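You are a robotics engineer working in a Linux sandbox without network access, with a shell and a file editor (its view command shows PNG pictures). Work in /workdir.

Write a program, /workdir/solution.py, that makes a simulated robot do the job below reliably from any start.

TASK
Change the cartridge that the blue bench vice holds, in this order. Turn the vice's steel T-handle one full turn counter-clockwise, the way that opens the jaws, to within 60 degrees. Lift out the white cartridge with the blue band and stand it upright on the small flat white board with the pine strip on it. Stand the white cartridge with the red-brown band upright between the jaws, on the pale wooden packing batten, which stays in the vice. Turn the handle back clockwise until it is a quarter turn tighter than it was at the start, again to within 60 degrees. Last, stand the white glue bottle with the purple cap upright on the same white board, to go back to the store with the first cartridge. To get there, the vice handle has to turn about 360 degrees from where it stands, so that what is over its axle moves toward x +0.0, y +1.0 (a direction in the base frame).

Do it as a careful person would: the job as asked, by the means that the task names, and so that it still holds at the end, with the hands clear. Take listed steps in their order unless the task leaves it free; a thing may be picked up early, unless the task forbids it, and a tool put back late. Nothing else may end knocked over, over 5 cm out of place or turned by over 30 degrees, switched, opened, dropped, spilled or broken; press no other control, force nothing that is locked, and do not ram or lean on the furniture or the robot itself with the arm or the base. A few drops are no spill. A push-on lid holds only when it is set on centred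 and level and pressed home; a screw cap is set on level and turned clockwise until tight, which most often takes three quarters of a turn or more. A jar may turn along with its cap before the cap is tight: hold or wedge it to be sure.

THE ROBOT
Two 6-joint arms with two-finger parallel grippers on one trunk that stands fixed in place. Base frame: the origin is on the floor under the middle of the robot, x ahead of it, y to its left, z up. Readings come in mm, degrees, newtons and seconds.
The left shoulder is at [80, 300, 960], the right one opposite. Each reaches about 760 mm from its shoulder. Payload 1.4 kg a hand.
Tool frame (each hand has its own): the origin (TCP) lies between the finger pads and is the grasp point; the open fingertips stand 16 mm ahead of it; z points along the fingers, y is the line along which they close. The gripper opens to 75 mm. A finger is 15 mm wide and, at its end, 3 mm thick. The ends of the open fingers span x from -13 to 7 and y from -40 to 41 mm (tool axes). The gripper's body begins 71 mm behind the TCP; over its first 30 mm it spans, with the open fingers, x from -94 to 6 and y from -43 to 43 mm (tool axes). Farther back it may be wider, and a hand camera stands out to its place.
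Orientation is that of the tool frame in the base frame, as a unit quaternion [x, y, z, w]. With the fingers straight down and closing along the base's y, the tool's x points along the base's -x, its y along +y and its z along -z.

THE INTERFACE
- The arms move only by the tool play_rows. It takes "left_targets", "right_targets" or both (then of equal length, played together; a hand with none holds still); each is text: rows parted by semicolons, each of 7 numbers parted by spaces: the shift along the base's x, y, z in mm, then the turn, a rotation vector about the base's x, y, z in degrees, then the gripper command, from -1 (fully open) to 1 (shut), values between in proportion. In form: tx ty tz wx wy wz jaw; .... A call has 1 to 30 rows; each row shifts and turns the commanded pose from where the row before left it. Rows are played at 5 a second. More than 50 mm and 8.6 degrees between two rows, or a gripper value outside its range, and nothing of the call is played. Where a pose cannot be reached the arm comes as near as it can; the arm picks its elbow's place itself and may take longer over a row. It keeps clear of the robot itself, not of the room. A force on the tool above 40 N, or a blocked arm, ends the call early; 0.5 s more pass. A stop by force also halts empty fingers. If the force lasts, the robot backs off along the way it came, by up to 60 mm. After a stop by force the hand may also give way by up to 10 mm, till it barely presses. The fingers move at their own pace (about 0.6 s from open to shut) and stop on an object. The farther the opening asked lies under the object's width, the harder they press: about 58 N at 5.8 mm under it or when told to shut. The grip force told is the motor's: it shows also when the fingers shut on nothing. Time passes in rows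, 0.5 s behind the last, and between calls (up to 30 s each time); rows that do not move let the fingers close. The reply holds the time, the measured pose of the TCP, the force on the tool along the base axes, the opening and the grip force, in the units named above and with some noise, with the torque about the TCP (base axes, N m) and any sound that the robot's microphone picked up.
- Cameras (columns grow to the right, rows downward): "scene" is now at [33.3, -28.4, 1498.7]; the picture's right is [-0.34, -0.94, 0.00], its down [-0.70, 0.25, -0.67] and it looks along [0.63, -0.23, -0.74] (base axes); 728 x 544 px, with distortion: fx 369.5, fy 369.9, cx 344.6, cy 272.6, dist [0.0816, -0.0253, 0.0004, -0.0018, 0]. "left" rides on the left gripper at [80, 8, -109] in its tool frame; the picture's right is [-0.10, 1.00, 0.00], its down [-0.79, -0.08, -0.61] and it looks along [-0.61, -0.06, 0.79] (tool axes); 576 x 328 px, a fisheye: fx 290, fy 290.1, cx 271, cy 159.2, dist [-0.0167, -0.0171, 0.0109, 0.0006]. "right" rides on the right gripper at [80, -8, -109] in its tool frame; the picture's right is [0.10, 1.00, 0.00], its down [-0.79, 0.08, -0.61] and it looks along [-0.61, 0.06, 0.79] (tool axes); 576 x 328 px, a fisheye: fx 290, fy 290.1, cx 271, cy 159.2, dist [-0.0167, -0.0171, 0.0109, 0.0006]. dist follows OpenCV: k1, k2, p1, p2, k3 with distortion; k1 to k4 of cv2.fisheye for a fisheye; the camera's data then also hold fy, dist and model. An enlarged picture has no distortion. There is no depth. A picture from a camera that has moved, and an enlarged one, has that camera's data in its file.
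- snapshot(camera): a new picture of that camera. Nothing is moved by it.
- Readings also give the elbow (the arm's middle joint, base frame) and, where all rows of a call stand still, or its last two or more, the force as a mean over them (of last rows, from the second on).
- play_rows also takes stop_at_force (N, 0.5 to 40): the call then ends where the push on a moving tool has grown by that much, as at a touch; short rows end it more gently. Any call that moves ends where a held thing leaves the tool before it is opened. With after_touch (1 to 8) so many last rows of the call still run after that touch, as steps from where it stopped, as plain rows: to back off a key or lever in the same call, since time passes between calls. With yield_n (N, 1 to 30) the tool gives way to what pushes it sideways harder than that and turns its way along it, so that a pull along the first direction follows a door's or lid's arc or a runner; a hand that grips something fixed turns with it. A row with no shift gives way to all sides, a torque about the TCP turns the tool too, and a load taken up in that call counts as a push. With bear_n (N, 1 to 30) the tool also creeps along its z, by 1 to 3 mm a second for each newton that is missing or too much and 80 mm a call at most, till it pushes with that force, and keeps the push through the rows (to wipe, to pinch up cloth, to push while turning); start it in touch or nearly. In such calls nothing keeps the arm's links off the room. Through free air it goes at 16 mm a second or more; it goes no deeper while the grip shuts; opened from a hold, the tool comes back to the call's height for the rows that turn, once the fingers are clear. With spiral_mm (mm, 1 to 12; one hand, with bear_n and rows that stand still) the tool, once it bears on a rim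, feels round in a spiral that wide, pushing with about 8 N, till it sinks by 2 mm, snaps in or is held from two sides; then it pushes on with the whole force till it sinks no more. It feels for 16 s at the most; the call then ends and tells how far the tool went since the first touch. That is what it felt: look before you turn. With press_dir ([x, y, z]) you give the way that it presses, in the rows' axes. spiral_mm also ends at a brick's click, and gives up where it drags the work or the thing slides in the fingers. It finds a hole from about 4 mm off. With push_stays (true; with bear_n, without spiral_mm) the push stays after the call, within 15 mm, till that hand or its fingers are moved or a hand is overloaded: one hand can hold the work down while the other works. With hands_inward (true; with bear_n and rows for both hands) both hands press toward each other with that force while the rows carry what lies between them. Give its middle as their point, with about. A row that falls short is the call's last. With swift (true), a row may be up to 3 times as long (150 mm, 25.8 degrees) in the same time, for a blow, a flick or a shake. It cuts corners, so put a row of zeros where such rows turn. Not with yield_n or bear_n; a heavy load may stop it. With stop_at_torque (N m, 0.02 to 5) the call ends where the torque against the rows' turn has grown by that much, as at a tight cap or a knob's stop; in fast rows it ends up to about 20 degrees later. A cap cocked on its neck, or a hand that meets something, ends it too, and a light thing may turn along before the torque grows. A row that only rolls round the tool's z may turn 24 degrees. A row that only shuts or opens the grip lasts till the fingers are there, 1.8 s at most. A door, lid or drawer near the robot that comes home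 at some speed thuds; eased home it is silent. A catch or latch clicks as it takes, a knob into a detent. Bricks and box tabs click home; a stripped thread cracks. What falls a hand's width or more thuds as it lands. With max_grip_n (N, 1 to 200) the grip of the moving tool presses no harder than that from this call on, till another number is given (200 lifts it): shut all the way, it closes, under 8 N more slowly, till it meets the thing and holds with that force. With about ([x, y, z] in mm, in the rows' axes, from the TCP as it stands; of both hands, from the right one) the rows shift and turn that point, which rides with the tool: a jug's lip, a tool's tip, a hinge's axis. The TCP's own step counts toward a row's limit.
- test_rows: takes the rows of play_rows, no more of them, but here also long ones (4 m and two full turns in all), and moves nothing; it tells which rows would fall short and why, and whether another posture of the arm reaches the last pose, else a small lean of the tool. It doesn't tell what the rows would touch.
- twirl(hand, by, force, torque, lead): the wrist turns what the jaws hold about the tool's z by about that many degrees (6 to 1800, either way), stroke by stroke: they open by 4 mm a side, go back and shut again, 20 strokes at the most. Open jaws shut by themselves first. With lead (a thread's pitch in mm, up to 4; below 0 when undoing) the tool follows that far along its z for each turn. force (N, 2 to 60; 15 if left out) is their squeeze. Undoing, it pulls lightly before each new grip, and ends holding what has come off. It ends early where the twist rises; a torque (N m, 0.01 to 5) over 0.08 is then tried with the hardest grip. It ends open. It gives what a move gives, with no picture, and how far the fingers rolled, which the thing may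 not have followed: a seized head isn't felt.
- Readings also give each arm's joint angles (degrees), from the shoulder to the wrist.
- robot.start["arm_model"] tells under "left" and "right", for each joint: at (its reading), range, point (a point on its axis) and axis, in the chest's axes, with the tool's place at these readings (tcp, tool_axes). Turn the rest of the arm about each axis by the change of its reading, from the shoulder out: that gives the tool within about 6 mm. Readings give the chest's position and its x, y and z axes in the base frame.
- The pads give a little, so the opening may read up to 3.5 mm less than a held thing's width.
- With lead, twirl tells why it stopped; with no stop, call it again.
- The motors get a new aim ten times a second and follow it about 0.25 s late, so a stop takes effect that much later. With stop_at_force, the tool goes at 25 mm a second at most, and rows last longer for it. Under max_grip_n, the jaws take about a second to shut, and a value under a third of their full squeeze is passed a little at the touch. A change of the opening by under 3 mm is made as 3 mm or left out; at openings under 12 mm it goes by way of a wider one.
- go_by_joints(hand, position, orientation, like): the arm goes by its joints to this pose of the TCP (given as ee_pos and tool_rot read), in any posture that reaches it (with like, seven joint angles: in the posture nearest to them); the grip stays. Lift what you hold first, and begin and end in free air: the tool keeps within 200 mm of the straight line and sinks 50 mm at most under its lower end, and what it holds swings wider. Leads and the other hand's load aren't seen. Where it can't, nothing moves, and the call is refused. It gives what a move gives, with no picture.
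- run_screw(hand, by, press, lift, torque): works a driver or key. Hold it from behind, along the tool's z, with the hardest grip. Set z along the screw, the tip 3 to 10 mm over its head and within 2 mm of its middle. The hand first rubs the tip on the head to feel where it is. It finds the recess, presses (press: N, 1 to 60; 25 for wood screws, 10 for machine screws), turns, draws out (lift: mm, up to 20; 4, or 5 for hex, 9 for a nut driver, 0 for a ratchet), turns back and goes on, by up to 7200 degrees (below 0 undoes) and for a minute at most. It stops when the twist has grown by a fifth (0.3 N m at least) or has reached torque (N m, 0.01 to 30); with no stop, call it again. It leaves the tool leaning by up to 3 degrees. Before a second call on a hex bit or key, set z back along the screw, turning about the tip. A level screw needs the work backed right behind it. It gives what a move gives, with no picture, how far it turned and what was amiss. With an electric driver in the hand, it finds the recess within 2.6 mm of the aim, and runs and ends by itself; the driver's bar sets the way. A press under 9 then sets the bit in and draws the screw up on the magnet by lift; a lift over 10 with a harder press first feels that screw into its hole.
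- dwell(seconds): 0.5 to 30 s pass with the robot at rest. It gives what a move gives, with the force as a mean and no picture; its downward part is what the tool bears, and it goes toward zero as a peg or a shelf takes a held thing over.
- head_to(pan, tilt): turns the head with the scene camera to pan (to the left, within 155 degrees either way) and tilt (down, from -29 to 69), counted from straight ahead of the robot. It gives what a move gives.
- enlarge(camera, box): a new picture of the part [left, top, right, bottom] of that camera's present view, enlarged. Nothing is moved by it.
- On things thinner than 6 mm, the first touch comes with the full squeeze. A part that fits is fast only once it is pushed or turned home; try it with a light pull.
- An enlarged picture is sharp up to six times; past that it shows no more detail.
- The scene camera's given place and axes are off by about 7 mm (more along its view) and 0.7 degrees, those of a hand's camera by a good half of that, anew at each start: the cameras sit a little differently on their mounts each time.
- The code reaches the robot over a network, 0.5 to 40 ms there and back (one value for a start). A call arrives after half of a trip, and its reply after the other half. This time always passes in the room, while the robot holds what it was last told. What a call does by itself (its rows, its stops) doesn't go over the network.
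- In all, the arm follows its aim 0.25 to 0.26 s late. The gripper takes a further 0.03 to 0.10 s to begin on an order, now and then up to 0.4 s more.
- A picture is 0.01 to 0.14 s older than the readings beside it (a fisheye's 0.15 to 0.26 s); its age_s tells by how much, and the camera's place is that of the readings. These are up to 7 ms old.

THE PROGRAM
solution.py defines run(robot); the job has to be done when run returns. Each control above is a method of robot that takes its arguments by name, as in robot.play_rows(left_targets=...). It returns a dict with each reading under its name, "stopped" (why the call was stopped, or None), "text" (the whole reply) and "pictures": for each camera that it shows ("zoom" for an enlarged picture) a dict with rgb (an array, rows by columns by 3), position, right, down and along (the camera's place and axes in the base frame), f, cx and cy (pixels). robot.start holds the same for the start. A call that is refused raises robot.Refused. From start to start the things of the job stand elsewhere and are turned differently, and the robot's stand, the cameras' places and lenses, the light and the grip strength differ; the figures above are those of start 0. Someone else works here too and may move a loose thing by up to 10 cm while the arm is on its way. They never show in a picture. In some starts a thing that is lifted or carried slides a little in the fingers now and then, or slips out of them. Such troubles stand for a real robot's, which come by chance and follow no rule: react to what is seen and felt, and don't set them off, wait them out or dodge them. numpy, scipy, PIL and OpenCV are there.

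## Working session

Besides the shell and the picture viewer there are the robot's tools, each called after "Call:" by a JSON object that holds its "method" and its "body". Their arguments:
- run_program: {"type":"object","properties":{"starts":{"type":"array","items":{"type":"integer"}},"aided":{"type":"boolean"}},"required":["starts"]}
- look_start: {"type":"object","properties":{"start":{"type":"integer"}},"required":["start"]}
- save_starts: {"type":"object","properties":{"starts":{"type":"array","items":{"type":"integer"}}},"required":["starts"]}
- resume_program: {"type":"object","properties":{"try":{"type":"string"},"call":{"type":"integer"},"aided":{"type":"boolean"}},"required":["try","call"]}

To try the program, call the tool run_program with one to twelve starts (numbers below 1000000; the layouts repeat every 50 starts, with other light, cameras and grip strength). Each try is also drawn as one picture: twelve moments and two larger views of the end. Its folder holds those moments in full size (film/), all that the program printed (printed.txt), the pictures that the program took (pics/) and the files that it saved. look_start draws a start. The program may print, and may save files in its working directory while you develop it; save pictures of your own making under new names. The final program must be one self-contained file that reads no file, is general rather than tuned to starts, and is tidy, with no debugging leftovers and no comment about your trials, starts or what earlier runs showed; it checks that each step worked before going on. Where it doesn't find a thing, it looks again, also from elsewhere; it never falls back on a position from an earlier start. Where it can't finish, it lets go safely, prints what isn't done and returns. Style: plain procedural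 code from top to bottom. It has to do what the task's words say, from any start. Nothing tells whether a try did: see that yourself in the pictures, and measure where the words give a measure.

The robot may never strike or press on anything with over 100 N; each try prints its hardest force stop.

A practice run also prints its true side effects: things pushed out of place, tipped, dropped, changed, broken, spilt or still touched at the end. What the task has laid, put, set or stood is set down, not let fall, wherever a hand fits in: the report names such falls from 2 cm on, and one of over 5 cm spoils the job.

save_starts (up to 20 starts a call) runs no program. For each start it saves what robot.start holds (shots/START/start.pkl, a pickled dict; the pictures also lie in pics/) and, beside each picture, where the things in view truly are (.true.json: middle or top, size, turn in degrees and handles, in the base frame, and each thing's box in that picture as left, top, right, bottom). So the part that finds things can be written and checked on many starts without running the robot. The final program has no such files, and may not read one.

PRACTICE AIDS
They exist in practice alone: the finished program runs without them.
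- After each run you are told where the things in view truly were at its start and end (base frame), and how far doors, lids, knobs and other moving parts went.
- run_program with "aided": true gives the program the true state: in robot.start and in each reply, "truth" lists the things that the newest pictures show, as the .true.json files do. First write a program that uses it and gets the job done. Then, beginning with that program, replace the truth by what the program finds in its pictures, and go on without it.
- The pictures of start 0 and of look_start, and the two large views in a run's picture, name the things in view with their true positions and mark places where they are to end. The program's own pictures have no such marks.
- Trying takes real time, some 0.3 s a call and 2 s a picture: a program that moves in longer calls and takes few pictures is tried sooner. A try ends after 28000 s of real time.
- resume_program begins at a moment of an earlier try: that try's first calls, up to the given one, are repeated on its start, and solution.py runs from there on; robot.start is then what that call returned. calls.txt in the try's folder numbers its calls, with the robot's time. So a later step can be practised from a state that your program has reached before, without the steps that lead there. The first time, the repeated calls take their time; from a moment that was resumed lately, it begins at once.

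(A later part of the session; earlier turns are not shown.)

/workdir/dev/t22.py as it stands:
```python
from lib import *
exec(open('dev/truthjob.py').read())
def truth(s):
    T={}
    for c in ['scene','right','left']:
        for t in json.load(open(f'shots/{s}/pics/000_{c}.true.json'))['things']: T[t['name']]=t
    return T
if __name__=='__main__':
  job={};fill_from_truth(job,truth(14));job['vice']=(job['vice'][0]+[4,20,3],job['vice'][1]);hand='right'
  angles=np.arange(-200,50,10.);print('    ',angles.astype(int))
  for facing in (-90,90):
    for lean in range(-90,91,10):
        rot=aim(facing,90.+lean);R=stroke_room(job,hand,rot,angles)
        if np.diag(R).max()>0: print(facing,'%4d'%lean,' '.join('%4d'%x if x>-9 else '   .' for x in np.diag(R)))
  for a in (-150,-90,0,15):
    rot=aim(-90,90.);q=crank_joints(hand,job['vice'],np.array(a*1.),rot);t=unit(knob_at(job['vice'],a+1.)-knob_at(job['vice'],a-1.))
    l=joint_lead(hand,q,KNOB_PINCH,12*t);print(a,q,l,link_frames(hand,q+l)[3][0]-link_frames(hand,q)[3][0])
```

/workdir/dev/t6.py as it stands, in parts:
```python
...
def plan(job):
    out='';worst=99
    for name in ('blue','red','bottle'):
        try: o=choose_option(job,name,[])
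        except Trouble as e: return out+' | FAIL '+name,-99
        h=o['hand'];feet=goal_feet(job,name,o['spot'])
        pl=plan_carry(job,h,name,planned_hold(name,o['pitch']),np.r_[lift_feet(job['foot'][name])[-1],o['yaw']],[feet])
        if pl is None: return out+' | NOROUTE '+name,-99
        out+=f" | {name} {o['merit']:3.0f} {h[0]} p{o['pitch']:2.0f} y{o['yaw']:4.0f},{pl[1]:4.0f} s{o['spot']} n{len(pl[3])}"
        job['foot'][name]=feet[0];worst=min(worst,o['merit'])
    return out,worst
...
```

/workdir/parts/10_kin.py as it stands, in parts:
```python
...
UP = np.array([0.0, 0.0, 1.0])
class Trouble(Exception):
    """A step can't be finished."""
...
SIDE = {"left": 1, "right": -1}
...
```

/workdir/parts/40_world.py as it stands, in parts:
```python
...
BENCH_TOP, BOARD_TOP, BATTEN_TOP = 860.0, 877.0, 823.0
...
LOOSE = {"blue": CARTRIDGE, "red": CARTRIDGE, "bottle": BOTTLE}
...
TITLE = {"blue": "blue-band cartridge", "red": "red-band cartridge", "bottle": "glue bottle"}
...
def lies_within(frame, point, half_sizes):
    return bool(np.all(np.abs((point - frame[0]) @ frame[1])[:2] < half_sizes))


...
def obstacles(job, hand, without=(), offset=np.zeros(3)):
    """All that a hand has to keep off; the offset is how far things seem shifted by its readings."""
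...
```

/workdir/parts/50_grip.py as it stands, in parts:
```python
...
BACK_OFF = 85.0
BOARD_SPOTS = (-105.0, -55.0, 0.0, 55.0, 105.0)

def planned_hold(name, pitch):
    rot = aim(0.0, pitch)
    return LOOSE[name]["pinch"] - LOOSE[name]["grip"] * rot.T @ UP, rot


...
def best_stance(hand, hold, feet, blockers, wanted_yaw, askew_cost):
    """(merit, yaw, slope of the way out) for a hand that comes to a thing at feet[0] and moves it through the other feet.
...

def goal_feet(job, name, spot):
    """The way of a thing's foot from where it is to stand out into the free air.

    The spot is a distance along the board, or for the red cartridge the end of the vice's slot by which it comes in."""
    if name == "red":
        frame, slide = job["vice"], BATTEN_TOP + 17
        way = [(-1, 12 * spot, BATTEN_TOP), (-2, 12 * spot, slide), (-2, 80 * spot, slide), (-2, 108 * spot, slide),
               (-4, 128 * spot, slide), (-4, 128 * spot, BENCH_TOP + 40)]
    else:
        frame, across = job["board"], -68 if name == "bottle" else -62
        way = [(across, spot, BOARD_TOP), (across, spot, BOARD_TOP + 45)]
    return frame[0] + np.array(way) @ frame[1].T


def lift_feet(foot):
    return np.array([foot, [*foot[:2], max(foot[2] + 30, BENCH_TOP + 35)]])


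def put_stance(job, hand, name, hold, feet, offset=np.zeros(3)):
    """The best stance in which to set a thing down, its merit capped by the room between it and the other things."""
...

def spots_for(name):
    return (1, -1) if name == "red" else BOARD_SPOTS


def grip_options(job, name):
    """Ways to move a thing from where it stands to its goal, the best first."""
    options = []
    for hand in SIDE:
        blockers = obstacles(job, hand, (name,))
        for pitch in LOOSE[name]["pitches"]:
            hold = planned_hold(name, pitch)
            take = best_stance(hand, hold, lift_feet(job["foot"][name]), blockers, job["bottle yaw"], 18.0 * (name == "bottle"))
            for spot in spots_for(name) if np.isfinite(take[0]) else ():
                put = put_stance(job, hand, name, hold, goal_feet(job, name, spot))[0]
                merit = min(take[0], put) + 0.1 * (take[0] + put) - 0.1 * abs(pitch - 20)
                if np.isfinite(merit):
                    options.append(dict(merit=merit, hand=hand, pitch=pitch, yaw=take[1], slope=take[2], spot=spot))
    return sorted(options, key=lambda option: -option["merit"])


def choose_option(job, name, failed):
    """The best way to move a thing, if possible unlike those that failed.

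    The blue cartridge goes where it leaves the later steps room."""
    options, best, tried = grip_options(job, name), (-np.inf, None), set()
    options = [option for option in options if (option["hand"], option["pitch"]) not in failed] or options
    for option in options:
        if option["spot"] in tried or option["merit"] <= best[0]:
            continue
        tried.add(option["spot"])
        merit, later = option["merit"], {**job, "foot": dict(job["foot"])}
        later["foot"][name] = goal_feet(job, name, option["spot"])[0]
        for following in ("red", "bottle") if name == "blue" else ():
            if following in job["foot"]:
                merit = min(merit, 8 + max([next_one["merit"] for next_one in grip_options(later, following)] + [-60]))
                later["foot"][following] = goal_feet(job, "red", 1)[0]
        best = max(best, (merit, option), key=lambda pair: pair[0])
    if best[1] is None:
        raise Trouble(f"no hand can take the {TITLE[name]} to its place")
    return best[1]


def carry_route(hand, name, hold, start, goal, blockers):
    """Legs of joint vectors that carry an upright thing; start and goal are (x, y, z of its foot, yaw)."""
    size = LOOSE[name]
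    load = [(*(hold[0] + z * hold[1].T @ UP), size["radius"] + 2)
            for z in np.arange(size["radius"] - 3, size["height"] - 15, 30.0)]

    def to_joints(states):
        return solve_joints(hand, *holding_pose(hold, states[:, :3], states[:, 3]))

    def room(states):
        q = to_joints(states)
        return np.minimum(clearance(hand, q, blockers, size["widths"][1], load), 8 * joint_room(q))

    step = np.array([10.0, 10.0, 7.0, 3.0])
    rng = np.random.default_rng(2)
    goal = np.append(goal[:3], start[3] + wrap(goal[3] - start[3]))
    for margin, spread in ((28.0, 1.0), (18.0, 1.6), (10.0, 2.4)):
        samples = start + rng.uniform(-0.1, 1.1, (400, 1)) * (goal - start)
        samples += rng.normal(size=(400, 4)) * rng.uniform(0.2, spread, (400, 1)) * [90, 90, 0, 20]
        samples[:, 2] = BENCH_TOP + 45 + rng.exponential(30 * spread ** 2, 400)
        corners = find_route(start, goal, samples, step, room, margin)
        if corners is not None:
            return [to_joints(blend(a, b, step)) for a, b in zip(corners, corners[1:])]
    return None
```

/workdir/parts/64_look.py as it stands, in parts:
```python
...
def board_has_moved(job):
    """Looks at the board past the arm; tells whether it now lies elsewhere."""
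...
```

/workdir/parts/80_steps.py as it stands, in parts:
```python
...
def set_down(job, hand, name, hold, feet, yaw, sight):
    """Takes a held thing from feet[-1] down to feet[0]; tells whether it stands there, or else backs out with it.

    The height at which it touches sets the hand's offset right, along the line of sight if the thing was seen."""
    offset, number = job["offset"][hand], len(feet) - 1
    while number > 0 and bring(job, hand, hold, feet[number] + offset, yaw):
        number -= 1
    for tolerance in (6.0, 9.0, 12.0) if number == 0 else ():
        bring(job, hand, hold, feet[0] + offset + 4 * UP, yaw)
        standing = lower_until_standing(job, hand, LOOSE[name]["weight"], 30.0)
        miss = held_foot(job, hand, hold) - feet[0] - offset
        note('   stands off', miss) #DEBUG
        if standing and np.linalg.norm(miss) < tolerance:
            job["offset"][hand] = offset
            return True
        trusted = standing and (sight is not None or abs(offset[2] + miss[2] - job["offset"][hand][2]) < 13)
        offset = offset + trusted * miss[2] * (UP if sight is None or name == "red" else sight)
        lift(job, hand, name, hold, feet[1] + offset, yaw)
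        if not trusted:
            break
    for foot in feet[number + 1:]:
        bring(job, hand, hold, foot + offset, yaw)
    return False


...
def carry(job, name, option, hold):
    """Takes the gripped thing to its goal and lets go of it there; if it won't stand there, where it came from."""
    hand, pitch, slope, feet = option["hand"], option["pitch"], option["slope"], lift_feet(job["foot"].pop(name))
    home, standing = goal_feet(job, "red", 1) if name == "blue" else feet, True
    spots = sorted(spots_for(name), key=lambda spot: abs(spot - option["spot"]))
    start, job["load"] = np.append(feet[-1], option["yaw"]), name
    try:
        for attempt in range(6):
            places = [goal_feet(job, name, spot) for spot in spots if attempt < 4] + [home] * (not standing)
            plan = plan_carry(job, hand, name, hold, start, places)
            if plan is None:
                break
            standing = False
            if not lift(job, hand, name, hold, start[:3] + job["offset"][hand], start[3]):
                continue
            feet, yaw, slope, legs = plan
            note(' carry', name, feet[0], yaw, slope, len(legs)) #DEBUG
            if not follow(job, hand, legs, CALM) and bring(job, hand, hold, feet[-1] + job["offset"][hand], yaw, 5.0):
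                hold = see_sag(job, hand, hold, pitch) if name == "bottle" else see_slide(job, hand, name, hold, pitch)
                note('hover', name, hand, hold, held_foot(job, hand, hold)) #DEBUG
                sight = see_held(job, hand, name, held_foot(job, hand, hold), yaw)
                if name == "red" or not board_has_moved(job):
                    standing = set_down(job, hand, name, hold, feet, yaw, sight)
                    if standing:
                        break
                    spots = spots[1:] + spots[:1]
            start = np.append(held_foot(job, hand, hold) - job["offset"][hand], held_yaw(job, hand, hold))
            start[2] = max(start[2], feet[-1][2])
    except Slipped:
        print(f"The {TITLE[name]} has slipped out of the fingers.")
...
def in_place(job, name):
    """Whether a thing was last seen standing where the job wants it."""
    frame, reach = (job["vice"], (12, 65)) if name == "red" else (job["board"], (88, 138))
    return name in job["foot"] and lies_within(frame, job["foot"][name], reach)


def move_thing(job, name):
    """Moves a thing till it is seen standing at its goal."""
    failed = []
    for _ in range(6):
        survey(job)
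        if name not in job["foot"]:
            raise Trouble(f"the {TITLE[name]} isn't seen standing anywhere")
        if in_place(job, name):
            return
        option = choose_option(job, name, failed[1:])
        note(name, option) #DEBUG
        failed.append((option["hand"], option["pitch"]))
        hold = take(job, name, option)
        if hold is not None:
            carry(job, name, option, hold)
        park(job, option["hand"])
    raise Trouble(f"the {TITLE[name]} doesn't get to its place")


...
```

```bash
cd /workdir && python3 - <<'E'
f='parts/50_grip.py';s=open(f).read()
s=s.replace('BOARD_SPOTS = (-105.0, -55.0, 0.0, 55.0, 105.0)','BOARD_SPOTS = [(-1, along) for along in (-105, -55, 0, 25, 55, 105)] + [(1, along) for along in (-105, 0, 105)]')
s=s.replace('''    The spot is a distance along the board, or for the red cartridge the end of the vice's slot by which it comes in."""
''','''    A spot is the side of the board's strip and a distance along it, or the end by which to come into the vice's slot."""
    side, along = spot
''')
s=s.replace('''        way = [(-1, 12 * spot, BATTEN_TOP), (-2, 12 * spot, slide), (-2, 80 * spot, slide), (-2, 108 * spot, slide),
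               (-4, 128 * spot, slide), (-4, 128 * spot, BENCH_TOP + 40)]
    else:
        frame, across = job["board"], -68 if name == "bottle" else -62
        way = [(across, spot, BOARD_TOP), (across, spot, BOARD_TOP + 45)]
''','''        way = [(-1, 12 * along, BATTEN_TOP), (-2, 12 * along, slide), (-2, 80 * along, slide), (-2, 108 * along, slide),
               (-4, 128 * along, slide), (-4, 128 * along, BENCH_TOP + 40)]
    else:
        frame, across = job["board"], side * (68 if name == "bottle" else 62)
        way = [(across, along, BOARD_TOP), (across, along, BOARD_TOP + 45)]
''')
s=s.replace('''BOARD_SPOTS = [''','''SLOT_ENDS = [(0, 1), (0, -1)]
BOARD_SPOTS = [''')
s=s.replace('return (1, -1) if name == "red" else BOARD_SPOTS','return SLOT_ENDS if name == "red" else BOARD_SPOTS')
s=s.replace('- 0.1 * abs(pitch - 20)\n','- 0.1 * abs(pitch - 20) - 12 * (spot[0] > 0)\n')
s=s.replace('goal_feet(job, "red", 1)','goal_feet(job, "red", SLOT_ENDS[0])')
open(f,'w').write(s)
f='parts/80_steps.py';s=open(f).read()
s=s.replace('goal_feet(job, "red", 1)','goal_feet(job, "red", SLOT_ENDS[0])')
s=s.replace('key=lambda spot: abs(spot - option["spot"]))','key=lambda spot: np.abs(np.subtract(spot, option["spot"])) @ [100, 1])')
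open(f,'w').write(s)
E
(OMP_NUM_THREADS=1 python3 dev/t6.py "[2,15,21,23,25,13,16,19]" "[(0,0),(15,-8),(25,0),(10,15),(-15,10)]" > v/p1.txt &  OMP_NUM_THREADS=1 python3 dev/t6.py "[0,7,8,14,17,18,20,26,28]" "[(0,0),(15,-8),(-15,10)]" > v/p2.txt; wait); cat v/p1.txt v/p2.txt
```

```text
 2 v[ 686. -106.] yaw 45 b[210. 162.]  | blue  25 l p 0 y -40,  -1 s(-1, 25) n1 | red  47 r p 8 y  61,  18 s(0, 1) n1 | bottle  27 l p34 y  58, -35 s(-1, 105) n2 3.2
 2 v[ 701. -114.] yaw 45 b[210. 162.]  | FAIL blue 0.1
 2 v[ 711. -106.] yaw 45 b[210. 162.]  | FAIL blue 0.1
 2 v[696. -91.] yaw 45 b[210. 162.]  | blue  25 l p 0 y -39,  -8 s(-1, 0) n1 | red  43 r p 8 y  60,  19 s(0, 1) n1 | bottle  38 l p34 y  60, -33 s(-1, 105) n2 3.1
 2 v[671. -96.] yaw 45 b[210. 162.]  | blue  36 l p 8 y -33,   6 s(-1, 0) n1 | red  47 r p 8 y  62,  19 s(0, 1) n1 | bottle  38 l p34 y  59, -34 s(-1, 105) n2 3.6
15 v[ 686. -106.] yaw 45 b[170.  60.]  | blue  34 r p 0 y  41,  27 s(-1, 25) n1 | red  45 r p 8 y  54,  18 s(0, 1) n1 | bottle  28 l p34 y  39, -28 s(-1, 105) n1 3.6
15 v[ 701. -114.] yaw 45 b[170.  60.]  | blue  -6 r p 0 y  33,  26 s(-1, 25) n1 | red  45 r p 8 y  53,  17 s(0, 1) n1 | bottle  28 l p34 y  46, -28 s(-1, 105) n1 2.8
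15 v[ 711. -106.] yaw 45 b[170.  60.]  | blue  33 r p 0 y  41,  32 s(-1, 105) n1 | red  41 r p 0 y  52,  32 s(0, 1) n1 | bottle -24 l p22 y  39, -10 s(1, 105) n1 1.3
15 v[696. -91.] yaw 45 b[170.  60.]  | blue  24 l p 0 y -39, -21 s(-1, 25) n1 | red  42 r p 0 y  54,  27 s(0, 1) n1 | bottle  28 l p34 y  41, -26 s(-1, 105) n1 3.0
15 v[671. -96.] yaw 45 b[170.  60.]  | blue  39 r p 0 y  43,  29 s(-1, 25) n1 | red  46 r p 8 y  56,  19 s(0, 1) n1 | bottle  28 l p34 y  40, -35 s(-1, 105) n1 3.4
21 v[ 686. -106.] yaw 45 b[210.  86.]  | blue  24 l p 0 y -40,   4 s(-1, 25) n1 | red  41 r p 0 y  60,  33 s(0, 1) n2 | bottle  28 l p22 y  44, -31 s(-1, 105) n1 4.2
21 v[ 701. -114.] yaw 45 b[210.  86.]  | FAIL blue 0.1
21 v[ 711. -106.] yaw 45 b[210.  86.]  | FAIL blue 0.1
21 v[696. -91.] yaw 45 b[210.  86.]  | blue  24 l p 0 y -39,   5 s(-1, 25) n1 | red  37 r p 0 y  60,  27 s(0, 1) n2 | bottle  28 l p22 y  46, -30 s(-1, 105) n1 3.9
21 v[671. -96.] yaw 45 b[210.  86.]  | blue  36 l p 8 y -33,   4 s(-1, 25) n1 | red  42 r p 0 y  61,  27 s(0, 1) n2 | bottle  28 l p22 y  45, -31 s(-1, 105) n1 4.8
23 v[ 686. -106.] yaw 45 b[166.  60.]  | blue  37 r p 0 y  41,  27 s(-1, 25) n1 | red  27 r p 8 y  39,  18 s(0, 1) n3 | bottle  29 l p22 y  16, -13 s(-1, 105) n1 6.5
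23 v[ 701. -114.] yaw 45 b[166.  60.]  | blue  27 r p 0 y  33,  26 s(-1, 25) n1 | red  28 r p 8 y  45,  17 s(0, 1) n3 | bottle  29 l p22 y  15, -13 s(-1, 105) n1 6.3
23 v[ 711. -106.] yaw 45 b[166.  60.]  | blue  37 r p 0 y  41,  32 s(-1, 105) n1 | red  26 r p 0 y  45,  32 s(0, 1) n3 | bottle -11 l p16 y  24, -10 s(1, 105) n2 4.6
23 v[696. -91.] yaw 45 b[166.  60.]  | blue  24 l p 0 y -39, -14 s(-1, 25) n1 | red  26 r p 0 y  39,  27 s(0, 1) n3 | bottle  29 l p22 y  18, -12 s(-1, 105) n1 6.4
23 v[671. -96.] yaw 45 b[166.  60.]  | blue  38 r p 0 y  43,  26 s(-1, 0) n1 | red  33 l p 8 y -37, -18 s(0, 1) n3 | bottle  45 l p28 y  16, -35 s(-1, 105) n1 8.6
25 v[651. -70.] yaw 45 b[209. 140.]  | blue  40 l p16 y -32, -52 s(-1, 25) n2 | red  47 r p 8 y  59,  22 s(0, 1) n2 | bottle  28 l p34 y -47, -33 s(-1, 105) n2 4.0
25 v[666. -78.] yaw 45 b[209. 140.]  | blue  34 l p 0 y -39,  12 s(-1, -55) n1 | red  47 r p 8 y  50,  21 s(0, 1) n2 | bottle  43 l p34 y -48, -36 s(-1, 55) n2 3.7
25 v[676. -70.] yaw 45 b[209. 140.]  | blue  31 l p 0 y -38,  13 s(-1, -55) n1 | red  47 r p 8 y  58,  21 s(0, 1) n2 | bottle  43 l p34 y -46, -35 s(-1, 55) n2 3.6
25 v[661. -55.] yaw 45 b[209. 140.]  | blue  38 l p16 y -30, -50 s(-1, 25) n3 | red  47 r p 8 y  59,  23 s(0, 1) n2 | bottle  28 l p34 y -53, -31 s(-1, 105) n2 4.8
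25 v[636. -60.] yaw 45 b[209. 140.]  | blue  41 l p 8 y -32,  12 s(-1, -55) n1 | red  48 l p16 y  28, -24 s(0, 1) n2 | bottle  43 l p34 y -47, -35 s(-1, 55) n2 5.9
13 v[686. -35.] yaw 45 b[210. 144.]  | blue  43 l p 8 y -28,  11 s(-1, 0) n1 | red  46 l p 8 y   4, -28 s(0, 1) n1 | bottle  43 l p34 y  35, -36 s(-1, 105) n1 2.9
13 v[701. -43.] yaw 45 b[210. 144.]  | blue  37 l p 8 y -28,   3 s(-1, 0) n1 | red  40 l p 8 y   3, -28 s(0, 1) n1 | bottle  43 l p34 y  33, -29 s(-1, 105) n1 2.4
13 v[711. -35.] yaw 45 b[210. 144.]  | blue  34 l p 8 y -27,  13 s(-1, 25) n1 | red  38 l p 8 y   3, -27 s(0, 1) n1 | bottle  28 l p34 y  34, -36 s(-1, 105) n1 1.7
13 v[696. -20.] yaw 45 b[210. 144.]  | blue  42 l p 8 y -26,   5 s(-1, 0) n1 | red  45 l p 8 y  43, -26 s(0, 1) n1 | bottle  43 l p34 y  28, -34 s(-1, 105) n1 2.0
13 v[671. -25.] yaw 45 b[210. 144.]  | blue  47 l p 8 y -27,  12 s(-1, 0) n1 | red  48 l p16 y  28, -28 s(0, 1) n1 | bottle  43 l p34 y  29, -35 s(-1, 105) n1 3.0
16 v[686. -35.] yaw 45 b[209. 164.]  | blue  43 l p 8 y -28, -13 s(-1, -55) n1 | red  45 l p 8 y  13, -28 s(0, 1) n2 | bottle  34 l p34 y -38, -30 s(-1, 55) n2 5.2
16 v[701. -43.] yaw 45 b[209. 164.]  | blue  37 l p 8 y -28,  11 s(-1, 0) n1 | red  40 l p 8 y  41, -28 s(0, 1) n2 | bottle  35 l p34 y -39, -35 s(-1, 105) n1 1.8
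16 v[711. -35.] yaw 45 b[209. 164.]  | blue  34 l p 8 y -27,   5 s(-1, 0) n1 | red  38 l p 8 y  12, -27 s(0, 1) n2 | bottle  34 l p34 y -38, -35 s(-1, 105) n1 1.9
16 v[696. -20.] yaw 45 b[209. 164.]  | blue  42 l p 8 y -26, -12 s(-1, -55) n1 | red  45 l p 8 y  15, -26 s(0, 1) n2 | bottle  33 l p34 y -36, -36 s(-1, 55) n2 4.5
16 v[671. -25.] yaw 45 b[209. 164.]  | blue  47 l p 8 y -27, -13 s(-1, -55) n1 | red  46 l p16 y  14, -28 s(0, 1) n2 | bottle  33 l p34 y -36, -30 s(-1, 55) n2 5.0
19 v[686. -35.] yaw 45 b[172.  60.]  | blue  40 l p 8 y -28,  -2 s(-1, 25) n1 | red  45 l p 8 y   5, -28 s(0, 1) n2 | bottle  28 l p34 y -49, -36 s(-1, 105) n2 3.3
19 v[701. -43.] yaw 45 b[172.  60.]  | blue  32 l p 8 y -28,  -2 s(-1, 25) n1 | red  39 l p 8 y   3, -28 s(0, 1) n2 | bottle  28 l p34 y -50, -29 s(-1, 105) n2 3.1
19 v[711. -35.] yaw 45 b[172.  60.]  | blue  30 l p 8 y -27,  -1 s(-1, 25) n1 | red  38 l p 8 y   4, -27 s(0, 1) n2 | bottle  28 l p34 y -56, -28 s(-1, 105) n2 2.8
19 v[696. -20.] yaw 45 b[172.  60.]  | blue  39 l p 8 y -26,  -1 s(-1, 25) n1 | red  45 l p 8 y   6, -26 s(0, 1) n2 | bottle  28 l p34 y -55, -35 s(-1, 105) n2 3.0
19 v[671. -25.] yaw 45 b[172.  60.]  | blue  41 l p 8 y -27,  -3 s(-1, 0) n1 | red  46 l p 8 y   6, -20 s(0, 1) n2 | bottle  42 l p34 y -56, -36 s(-1, 105) n2 4.0
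 0 v[ 461. -460.] yaw  0 b[209. 157.]  | blue  52 r p24 y -19,  -0 s(-1, 0) n1 | red  25 r p32 y  25, -20 s(0, 1) n2 | bottle  36 r p34 y  71, -34 s(-1, 105) n1 12.3
 0 v[ 476. -468.] yaw  0 b[209. 157.]  | blue  52 r p24 y -20,  -1 s(-1, 0) n1 | red  22 r p32 y  24, -21 s(0, 1) n2 | bottle  36 r p34 y  69, -28 s(-1, 105) n1 10.6
 0 v[ 446. -450.] yaw  0 b[209. 157.]  | blue  52 r p24 y -19,   1 s(-1, 0) n1 | red  26 r p32 y  19, -20 s(0, 1) n2 | bottle  36 r p34 y  72, -33 s(-1, 105) n1 11.7
 7 v[ 361. -560.] yaw  0 b[185.  60.]  | blue  51 r p24 y -38, -31 s(-1, -55) n1 | red  48 r p24 y  11, -17 s(0, 1) n1 | bottle  39 r p34 y -58, -13 s(-1, 105) n2 11.9
 7 v[ 376. -568.] yaw  0 b[185.  60.]  | blue  51 r p24 y -38, -31 s(-1, -55) n1 | red  48 r p24 y  10, -17 s(0, 1) n1 | bottle  39 r p34 y -59, -13 s(-1, 105) n2 11.9
 7 v[ 346. -550.] yaw  0 b[185.  60.]  | blue  51 r p24 y -39, -31 s(-1, -55) n1 | red  48 r p24 y  13, -17 s(0, 1) n1 | bottle  39 r p34 y -57, -12 s(-1, 105) n2 11.9
 8 v[ 411. -510.] yaw  0 b[163.  60.]  | blue  51 r p24 y -28, -24 s(-1, -55) n2 | red  37 r p16 y -35,  -7 s(0, 1) n2 | bottle  27 r p34 y  15,  -6 s(-1, 105) n1 14.6
 8 v[ 426. -518.] yaw  0 b[163.  60.]  | blue  51 r p24 y -28, -25 s(-1, -55) n2 | red  37 r p16 y -36,  -7 s(0, 1) n2 | bottle  27 r p34 y  14,  -7 s(-1, 105) n1 14.4
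 8 v[ 396. -500.] yaw  0 b[163.  60.]  | blue  51 r p24 y -28, -24 s(-1, -55) n2 | red  36 r p16 y -33,  -7 s(0, 1) n2 | bottle  26 r p34 y  17,  -5 s(-1, 105) n1 15.4
14 v[ 361. -510.] yaw  0 b[209. 105.]  | blue  46 r p24 y -32,   8 s(-1, 105) n1 | red  30 r p40 y  68, -33 s(0, 1) n2 | bottle  33 r p28 y -31, -42 s(-1, -55) n2 15.4
14 v[ 376. -518.] yaw  0 b[209. 105.]  | blue  46 r p24 y -32,   7 s(-1, 105) n1 | red  31 r p40 y  66, -33 s(0, 1) n2 | bottle  32 r p28 y -32, -43 s(-1, -55) n2 14.4
14 v[ 346. -500.] yaw  0 b[209. 105.]  | blue  46 r p24 y -55,   9 s(-1, 105) n1 | red  29 r p40 y  70, -48 s(0, 1) n2 | bottle  34 r p28 y -29, -42 s(-1, -55) n2 15.1
17 v[ 511. -210.] yaw  0 b[209.  75.]  | blue  51 r p24 y  29,  10 s(-1, -55) n1 | red  49 l p16 y -17, -48 s(0, 1) n1 | bottle  25 l p28 y  -8, -29 s(-1, 105) n1 3.8
17 v[ 526. -218.] yaw  0 b[209.  75.]  | blue  49 r p16 y  27,   9 s(-1, -55) n1 | red  46 l p 8 y -18, -47 s(0, 1) n1 | bottle  10 l p22 y  -8, -14 s(-1, 105) n1 3.3
17 v[ 496. -200.] yaw  0 b[209.  75.]  | blue  51 r p24 y  23,  12 s(-1, -55) n1 | red  49 l p24 y  -9, -48 s(0, 1) n1 | bottle  30 l p28 y  -7, -29 s(-1, 105) n1 5.6
18 v[ 461. -460.] yaw  0 b[209. 135.]  | blue  49 r p16 y -19, -13 s(-1, -105) n2 | red  52 r p24 y  28, -20 s(0, 1) n1 | bottle  16 r p34 y   9,   3 s(-1, 55) n2 10.3
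18 v[ 476. -468.] yaw  0 b[209. 135.]  | blue  19 r p 0 y  -5,  -3 s(1, 0) n2 | red  52 r p24 y  26, -21 s(0, 1) n1 | bottle   7 r p28 y  16,  -1 s(-1, 25) n2 12.3
18 v[ 446. -450.] yaw  0 b[209. 135.]  | blue  49 r p16 y -19, -13 s(-1, -105) n2 | red  52 r p24 y  29, -20 s(0, 1) n1 | bottle  23 r p34 y  10,   4 s(-1, 55) n2 10.8
20 v[ 361. -510.] yaw  0 b[209. 109.]  | blue  50 r p24 y -32, -19 s(-1, -55) n1 | red  51 r p24 y  30, -37 s(0, -1) n2 | bottle  25 r p34 y  16,   1 s(-1, 105) n1 12.5
20 v[ 376. -518.] yaw  0 b[209. 109.]  | blue  51 r p24 y -32, -20 s(-1, -55) n1 | red  51 r p24 y  28, -33 s(0, 1) n1 | bottle  25 r p34 y  15,  -1 s(-1, 105) n1 12.8
20 v[ 346. -500.] yaw  0 b[209. 109.]  | blue  50 r p32 y -55, -19 s(-1, -55) n1 | red  50 r p24 y  32, -37 s(0, -1) n2 | bottle  25 r p34 y  18,   2 s(-1, 105) n1 12.5
26 v[ 461. -510.] yaw  0 b[209. 144.]  | blue  52 r p24 y -25,  -4 s(-1, 25) n1 | red  18 r p24 y -18, -26 s(0, 1) n2 | bottle  25 r p22 y  19, -56 s(-1, 105) n1 13.2
26 v[ 476. -518.] yaw  0 b[209. 144.]  | blue  52 r p24 y -25,  -5 s(-1, 25) n1 | red  17 r p24 y -20, -26 s(0, 1) n2 | bottle  23 r p28 y  47, -49 s(-1, 105) n1 12.2
26 v[ 446. -500.] yaw  0 b[209. 144.]  | blue  52 r p24 y -25,  -3 s(-1, 25) n1 | red  18 r p24 y -17, -26 s(0, 1) n2 | bottle  27 r p28 y  50, -55 s(-1, 105) n1 13.8
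28 v[ 411. -510.] yaw  0 b[209. 183.]  | blue  50 r p24 y -13,  -3 s(-1, 0) n1 | red  24 r p 8 y -33, -29 s(0, 1) n2 | bottle  38 r p34 y  12, -51 s(-1, 105) n2 11.8
28 v[ 426. -518.] yaw  0 b[209. 183.]  | blue  50 r p24 y -13,  -4 s(-1, 0) n1 | red  25 r p 8 y -34, -29 s(0, 1) n2 | bottle  37 r p34 y  10, -52 s(-1, 105) n2 13.0
28 v[ 396. -500.] yaw  0 b[209. 183.]  | blue  50 r p24 y -13,  -2 s(-1, 0) n1 | red  24 r p16 y -31, -29 s(0, 1) n2 | bottle  38 r p34 y  13, -50 s(-1, 105) n2 13.0
```

```bash
cd /workdir && python3 - <<'E'
f='parts/50_grip.py';s=open(f).read()
s=s.replace('''SLOT_ENDS = [(0, 1), (0, -1)]
BOARD_SPOTS = [(-1, along) for along in (-105, -55, 0, 25, 55, 105)] + [(1, along) for along in (-105, 0, 105)]
''','''# A spot is a side of the board's strip (0 for the vice's slot) and a distance along it.
BOARD_SPOTS = [(-1, along) for along in (-105, -55, 0, 25, 55, 105)] + [(1, along) for along in (-105, 0, 105)]
SLOT_SPOTS, RELAY_SPOTS = [(0, 12), (0, -12)], [(0, 62), (0, -62)]
GOALS = {"blue": BOARD_SPOTS, "red": SLOT_SPOTS, "bottle": BOARD_SPOTS}
''')
a=s.index('def goal_feet');b=s.index('def lift_feet')
s=s[:a]+'''def goal_feet(job, name, spot):
    """The way of a thing's foot from where it is to stand out into the free air; the slot is left by its nearer end."""
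    side, along = spot
    if side == 0:
        frame, slide, end = job["vice"], BATTEN_TOP + 17, np.sign(along)
        way = [(-1, along, BATTEN_TOP), (-2, along, slide), (-2, 80 * end, slide), (-2, 108 * end, slide),
               (-4, 128 * end, slide), (-4, 128 * end, BENCH_TOP + 40)]
    else:
        frame, across = job["board"], side * (68 if name == "bottle" else 62)
        way = [(across, along, BOARD_TOP), (across, along, BOARD_TOP + 45)]
    return frame[0] + np.array(way) @ frame[1].T


'''+s[b:]
a=s.index('def spots_for');b=s.index('def carry_route')
s=s[:a]+'''def grip_options(job, name):
    """Ways to move a thing on from where it stands, the best first.

    The blue cartridge may first go toward an end of the slot, where the other hand reaches it."""
    options, relay = [], name == "blue" and lies_within(job["vice"], job["foot"][name], (30, 35))
    for hand in SIDE:
        blockers = obstacles(job, hand, (name,))
        for pitch in LOOSE[name]["pitches"]:
            hold = planned_hold(name, pitch)
            take = best_stance(hand, hold, lift_feet(job["foot"][name]), blockers, job["bottle yaw"], 18.0 * (name == "bottle"))
            for spot in GOALS[name] + RELAY_SPOTS * relay if np.isfinite(take[0]) else ():
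                put = put_stance(job, hand, name, hold, goal_feet(job, name, spot))[0]
                merit = min(take[0], put) + 0.1 * (take[0] + put) - 0.1 * abs(pitch - 20)
                merit -= 12 * (spot[0] > 0) + 28 * (spot in RELAY_SPOTS)
                if np.isfinite(merit):
                    options.append(dict(merit=merit, hand=hand, pitch=pitch, yaw=take[1], slope=take[2], spot=spot))
    return sorted(options, key=lambda option: -option["merit"])


def best_option(job, name, failed=()):
    """(merit, option) of the best way to move a thing on, if possible unlike those that failed.

    The blue cartridge goes where it leaves the later steps room."""
    options, best, tried = grip_options(job, name), (-60.0, None), set()
    for option in [option for option in options if (option["hand"], option["pitch"]) not in failed] or options:
        merit, spot = max(option["merit"], -59.0), option["spot"]
        if spot in tried or merit <= best[0]:
            continue
        tried.add(spot)
        later = {**job, "foot": {**job["foot"], name: goal_feet(job, name, spot)[0]}}
        if spot in RELAY_SPOTS:
            merit = min(merit, best_option(later, name)[0] - 5)
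        elif name == "blue":
            for following in [other for other in ("red", "bottle") if other in job["foot"]]:
                merit = min(merit, best_option(later, following)[0] + 8)
                later["foot"]["red"] = goal_feet(job, "red", SLOT_SPOTS[0])[0]
        best = max(best, (merit, option), key=lambda pair: pair[0])
    return best


'''+s[b:]
open(f,'w').write(s)
f='parts/80_steps.py';s=open(f).read()
s=s.replace('goal_feet(job, "red", SLOT_ENDS[0])','goal_feet(job, name, SLOT_SPOTS[0])')
s=s.replace('''    spots = sorted(spots_for(name), key=lambda spot: np.abs(np.subtract(spot, option["spot"])) @ [100, 1])''','''    spots = sorted({option["spot"], *GOALS[name]}, key=lambda spot: np.abs(np.subtract(spot, option["spot"])) @ [100, 1])''')
s=s.replace('''        option = choose_option(job, name, failed[1:])
''','''        option = best_option(job, name, failed[1:])[1]
        if option is None:
            raise Trouble(f"no hand can take the {TITLE[name]} to its place")
''')
s=s.replace('''(UP if sight is None or name == "red" else sight)''','''(UP if sight is None or feet[0][2] < BENCH_TOP else sight)''')
s=s.replace('''if name == "red" or not board_has_moved(job):''','''if feet[0][2] < BOARD_TOP or not board_has_moved(job):''')
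open(f,'w').write(s)
f='dev/t6.py';s=open(f).read()
s=s.replace('''    for name in ('blue','red','bottle'):
        try: o=choose_option(job,name,[])
        except Trouble as e: return out+' | FAIL '+name,-99
''','''    for name in ('blue','blue','red','bottle'):
        if in_place(job,name): continue
        o=best_option(job,name)[1]
        if o is None: return out+' | FAIL '+name,-99
''')
open(f,'w').write(s)
E
(OMP_NUM_THREADS=1 python3 dev/t6.py "[2,15,21,23]" "[(0,0),(8,-4),(15,-8),(25,0),(25,-20),(10,15),(-15,10)]" > v/p1.txt &  OMP_NUM_THREADS=1 python3 dev/t6.py "[25,13,16,19,17,18,26]" "[(0,0),(15,-8),(25,-10)]" > v/p2.txt; wait); cat v/p1.txt v/p2.txt | sed 's/  */ /g'
```

```text
 2 v[ 686. -106.] yaw 45 b[210. 162.] | blue 25 l p 0 y -40, -1 s(-1, 25) n1 | red 47 r p 8 y 61, 18 s(0, 12) n1 | bottle 27 l p34 y 58, -35 s(-1, 105) n2 3.0
 2 v[ 694. -110.] yaw 45 b[210. 162.] | blue 22 r p16 y 18, 22 s(0, 62) n1 | blue 46 l p 0 y -24, -2 s(-1, 0) n1 | red 47 r p 8 y 60, 18 s(0, 12) n1 | bottle 37 l p34 y 58, -35 s(-1, 105) n2 6.5
 2 v[ 701. -114.] yaw 45 b[210. 162.] | blue 20 r p16 y 18, 21 s(0, 62) n1 | blue 45 l p 0 y -32, -2 s(-1, 0) n1 | red 47 r p 8 y 59, 17 s(0, 12) n1 | bottle 37 l p34 y 57, -35 s(-1, 105) n2 6.0
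 2 v[ 711. -106.] yaw 45 b[210. 162.] | blue 19 r p 8 y 18, 21 s(0, 62) n1 | blue 43 l p 0 y -31, -1 s(-1, 0) n1 | red 45 r p 8 y 59, 17 s(0, 12) n1 | bottle 37 l p34 y 58, -34 s(-1, 105) n2 5.8
 2 v[ 711. -126.] yaw 45 b[210. 162.] | blue 19 r p 8 y 17, 20 s(0, 62) n1 | blue 40 l p 0 y -32, -3 s(-1, 0) n1 | red 47 r p 8 y 58, 16 s(0, 12) n1 | bottle 36 l p34 y 56, -36 s(-1, 105) n2 5.2
 2 v[696. -91.] yaw 45 b[210. 162.] | blue 25 l p 0 y -39, -8 s(-1, 0) n1 | red 43 r p 8 y 60, 19 s(0, 12) n1 | bottle 38 l p34 y 60, -33 s(-1, 105) n2 2.5
 2 v[671. -96.] yaw 45 b[210. 162.] | blue 36 l p 8 y -33, 6 s(-1, 0) n1 | red 47 r p 8 y 62, 19 s(0, 12) n1 | bottle 38 l p34 y 59, -34 s(-1, 105) n2 3.1
15 v[ 686. -106.] yaw 45 b[170. 60.] | blue 34 r p 0 y 41, 27 s(-1, 25) n1 | red 45 r p 8 y 54, 18 s(0, 12) n1 | bottle 28 l p34 y 39, -28 s(-1, 105) n1 3.2
15 v[ 694. -110.] yaw 45 b[170. 60.] | blue 28 r p 0 y 41, 27 s(-1, 25) n1 | red 45 r p 8 y 53, 18 s(0, 12) n1 | bottle 28 l p34 y 46, -28 s(-1, 105) n1 2.8
15 v[ 701. -114.] yaw 45 b[170. 60.] | blue 20 r p16 y 18, 21 s(0, 62) n1 | blue 37 l p 0 y -32, -23 s(-1, 25) n1 | red 45 r p 8 y 53, 17 s(0, 12) n1 | bottle 28 l p34 y 46, -28 s(-1, 105) n1 5.6
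15 v[ 711. -106.] yaw 45 b[170. 60.] | blue 19 r p 8 y 18, 21 s(0, 62) n1 | blue 35 l p 0 y -31, -22 s(-1, 25) n1 | red 41 r p 0 y 52, 32 s(0, 12) n1 | bottle 28 l p34 y 39, -27 s(-1, 105) n1 4.5
15 v[ 711. -126.] yaw 45 b[170. 60.] | blue 19 r p 8 y 17, 20 s(0, 62) n1 | blue 29 l p 0 y -32, -23 s(-1, 25) n1 | red 46 r p 8 y 51, 16 s(0, 12) n1 | bottle 28 l p34 y 37, -29 s(-1, 105) n1 5.4
15 v[696. -91.] yaw 45 b[170. 60.] | blue 24 l p 0 y -39, -21 s(-1, 25) n1 | red 42 r p 0 y 54, 27 s(0, 12) n1 | bottle 28 l p34 y 41, -26 s(-1, 105) n1 2.6
15 v[671. -96.] yaw 45 b[170. 60.] | blue 39 r p 0 y 43, 29 s(-1, 25) n1 | red 46 r p 8 y 56, 19 s(0, 12) n1 | bottle 28 l p34 y 40, -35 s(-1, 105) n1 3.5
21 v[ 686. -106.] yaw 45 b[210. 86.] | blue 24 l p 0 y -40, 4 s(-1, 25) n1 | red 41 r p 0 y 60, 33 s(0, 12) n2 | bottle 28 l p22 y 44, -31 s(-1, 105) n1 4.2
21 v[ 694. -110.] yaw 45 b[210. 86.] | blue 22 r p16 y 18, 22 s(0, 62) n1 | blue 35 l p 0 y -24, 4 s(-1, 25) n1 | red 41 r p 0 y 59, 33 s(0, 12) n2 | bottle 28 l p22 y 44, -31 s(-1, 105) n1 7.0
21 v[ 701. -114.] yaw 45 b[210. 86.] | blue 20 r p16 y 18, 21 s(0, 62) n1 | blue 31 l p 0 y -32, 3 s(-1, 25) n1 | red 41 r p 0 y 58, 40 s(0, 12) n2 | bottle 28 l p22 y 44, -31 s(-1, 105) n1 6.7
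21 v[ 711. -106.] yaw 45 b[210. 86.] | blue 19 r p 8 y 18, 21 s(0, 62) n1 | blue 27 l p 0 y -31, 4 s(-1, 25) n1 | red 39 r p 0 y 58, 32 s(0, 12) n2 | bottle 28 l p22 y 45, -30 s(-1, 105) n1 5.8
21 v[ 711. -126.] yaw 45 b[210. 86.] | blue 19 r p 8 y 17, 20 s(0, 62) n1 | blue 15 l p 0 y -32, -5 s(-1, 25) n1 | red 42 r p 8 y 57, 16 s(0, 12) n2 | bottle 28 l p22 y 43, -32 s(-1, 105) n1 5.8
21 v[696. -91.] yaw 45 b[210. 86.] | blue 24 l p 0 y -39, 5 s(-1, 25) n1 | red 37 r p 0 y 60, 27 s(0, 12) n2 | bottle 28 l p22 y 46, -30 s(-1, 105) n1 3.7
21 v[671. -96.] yaw 45 b[210. 86.] | blue 36 l p 8 y -33, 4 s(-1, 25) n1 | red 42 r p 0 y 61, 27 s(0, 12) n2 | bottle 28 l p22 y 45, -31 s(-1, 105) n1 5.1
23 v[ 686. -106.] yaw 45 b[166. 60.] | blue 37 r p 0 y 41, 27 s(-1, 25) n1 | red 27 r p 8 y 39, 18 s(0, 12) n3 | bottle 29 l p22 y 16, -13 s(-1, 105) n1 7.3
23 v[ 694. -110.] yaw 45 b[166. 60.] | blue 33 r p 0 y 41, 27 s(-1, 25) n1 | red 27 r p 8 y 46, 18 s(0, 12) n3 | bottle 29 l p22 y 15, -13 s(-1, 105) n1 6.0
23 v[ 701. -114.] yaw 45 b[166. 60.] | blue 27 r p 0 y 33, 26 s(-1, 25) n1 | red 28 r p 8 y 45, 17 s(0, 12) n3 | bottle 29 l p22 y 15, -13 s(-1, 105) n1 6.0
23 v[ 711. -106.] yaw 45 b[166. 60.] | blue 19 r p 8 y 18, 21 s(0, 62) n1 | blue 34 l p 0 y -31, -15 s(-1, 25) n1 | red 26 r p 0 y 45, 32 s(0, 12) n3 | bottle 29 l p22 y 16, -13 s(-1, 105) n1 8.4
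23 v[ 711. -126.] yaw 45 b[166. 60.] | blue 19 r p 8 y 17, 20 s(0, 62) n1 | blue 28 l p 0 y -32, -16 s(-1, 25) n1 | red 28 r p 8 y 44, 16 s(0, 12) n3 | bottle 29 l p22 y 14, -29 s(-1, 105) n1 9.7
23 v[696. -91.] yaw 45 b[166. 60.] | blue 24 l p 0 y -39, -14 s(-1, 25) n1 | red 26 r p 0 y 39, 27 s(0, 12) n3 | bottle 29 l p22 y 18, -12 s(-1, 105) n1 6.4
23 v[671. -96.] yaw 45 b[166. 60.] | blue 38 r p 0 y 43, 26 s(-1, 0) n1 | red 33 l p 8 y -37, -18 s(0, 12) n3 | bottle 45 l p28 y 16, -35 s(-1, 105) n1 7.7
25 v[651. -70.] yaw 45 b[209. 140.] | blue 40 l p16 y -32, -52 s(-1, 25) n2 | red 47 r p 8 y 59, 22 s(0, 12) n2 | bottle 28 l p34 y -47, -33 s(-1, 105) n2 4.4
25 v[666. -78.] yaw 45 b[209. 140.] | blue 34 l p 0 y -39, 12 s(-1, -55) n1 | red 47 r p 8 y 50, 21 s(0, 12) n2 | bottle 43 l p34 y -48, -36 s(-1, 55) n2 3.7
25 v[676. -80.] yaw 45 b[209. 140.] | blue 29 l p 0 y -39, 12 s(-1, -55) n1 | red 47 r p 8 y 57, 21 s(0, 12) n2 | bottle 43 l p34 y -47, -36 s(-1, 55) n2 3.5
13 v[686. -35.] yaw 45 b[210. 144.] | blue 43 l p 8 y -28, 11 s(-1, 0) n1 | red 46 l p 8 y 4, -28 s(0, 12) n1 | bottle 43 l p34 y 35, -36 s(-1, 105) n1 2.8
13 v[701. -43.] yaw 45 b[210. 144.] | blue 37 l p 8 y -28, 3 s(-1, 0) n1 | red 40 l p 8 y 3, -28 s(0, 12) n1 | bottle 43 l p34 y 33, -29 s(-1, 105) n1 2.4
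13 v[711. -45.] yaw 45 b[210. 144.] | blue 31 l p 8 y -27, 12 s(-1, 25) n1 | red 36 l p 8 y 2, -28 s(0, 12) n1 | bottle 28 l p34 y 33, -37 s(-1, 105) n1 1.8
16 v[686. -35.] yaw 45 b[209. 164.] | blue 43 l p 8 y -28, -13 s(-1, -55) n1 | red 45 l p 8 y 13, -28 s(0, 12) n2 | bottle 34 l p34 y -38, -30 s(-1, 55) n2 4.9
16 v[701. -43.] yaw 45 b[209. 164.] | blue 37 l p 8 y -28, 11 s(-1, 0) n1 | red 40 l p 8 y 41, -28 s(0, 12) n2 | bottle 35 l p34 y -39, -35 s(-1, 105) n1 1.9
16 v[711. -45.] yaw 45 b[209. 164.] | blue 31 l p 8 y -27, 4 s(-1, 0) n1 | red 36 l p 8 y 41, -28 s(0, 12) n2 | bottle 35 l p34 y -39, -36 s(-1, 105) n1 1.8
19 v[686. -35.] yaw 45 b[172. 60.] | blue 40 l p 8 y -28, -2 s(-1, 25) n1 | red 45 l p 8 y 5, -28 s(0, 12) n2 | bottle 28 l p34 y -49, -36 s(-1, 105) n2 3.4
19 v[701. -43.] yaw 45 b[172. 60.] | blue 32 l p 8 y -28, -2 s(-1, 25) n1 | red 39 l p 8 y 3, -28 s(0, 12) n2 | bottle 28 l p34 y -50, -29 s(-1, 105) n2 3.1
19 v[711. -45.] yaw 45 b[172. 60.] | blue 27 l p 0 y -35, -2 s(-1, 25) n1 | red 36 l p 8 y 3, -28 s(0, 12) n2 | bottle 28 l p34 y -50, -22 s(-1, 105) n2 3.0
17 v[ 511. -210.] yaw 0 b[209. 75.] | blue 51 r p24 y 29, 10 s(-1, -55) n1 | red 49 l p16 y -17, -48 s(0, 12) n1 | bottle 25 l p28 y -8, -29 s(-1, 105) n1 4.3
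17 v[ 526. -218.] yaw 0 b[209. 75.] | blue 49 r p16 y 27, 9 s(-1, -55) n1 | red 46 l p 8 y -18, -47 s(0, 12) n1 | bottle 10 l p22 y -8, -14 s(-1, 105) n1 9.5
17 v[ 536. -220.] yaw 0 b[209. 75.] | blue 49 r p16 y 27, 9 s(-1, -55) n1 | red 46 l p 8 y -18, -47 s(0, 12) n1 | bottle 6 l p22 y -8, -21 s(-1, 105) n1 9.1
18 v[ 461. -460.] yaw 0 b[209. 135.] | blue 49 r p16 y -19, -13 s(-1, -105) n2 | red 52 r p24 y 28, -20 s(0, 12) n1 | bottle 16 r p34 y 9, 3 s(-1, 55) n2 18.6
18 v[ 476. -468.] yaw 0 b[209. 135.] | blue 19 r p 0 y -5, -3 s(1, 0) n2 | red 52 r p24 y 26, -21 s(0, 12) n1 | bottle 7 r p28 y 16, -1 s(-1, 25) n2 30.4
18 v[ 486. -470.] yaw 0 b[209. 135.] | blue 16 r p 0 y -4, -3 s(1, 0) n2 | red 52 r p24 y 26, -20 s(0, 12) n1 | bottle 3 r p28 y 15, -1 s(-1, 25) n2 27.9
26 v[ 461. -510.] yaw 0 b[209. 144.] | blue 52 r p24 y -25, -4 s(-1, 25) n1 | red 18 r p24 y -18, -26 s(0, 12) n2 | bottle 25 r p22 y 19, -56 s(-1, 105) n1 12.6
26 v[ 476. -518.] yaw 0 b[209. 144.] | blue 52 r p24 y -25, -5 s(-1, 25) n1 | red 17 r p24 y -20, -26 s(0, 12) n2 | bottle 23 r p28 y 47, -49 s(-1, 105) n1 11.7
26 v[ 486. -520.] yaw 0 b[209. 144.] | blue 52 r p24 y -25, -5 s(-1, 25) n1 | red 17 r p24 y -13, -26 s(0, 12) n2 | bottle 23 r p22 y 17, -50 s(-1, 105) n1 11.2
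```

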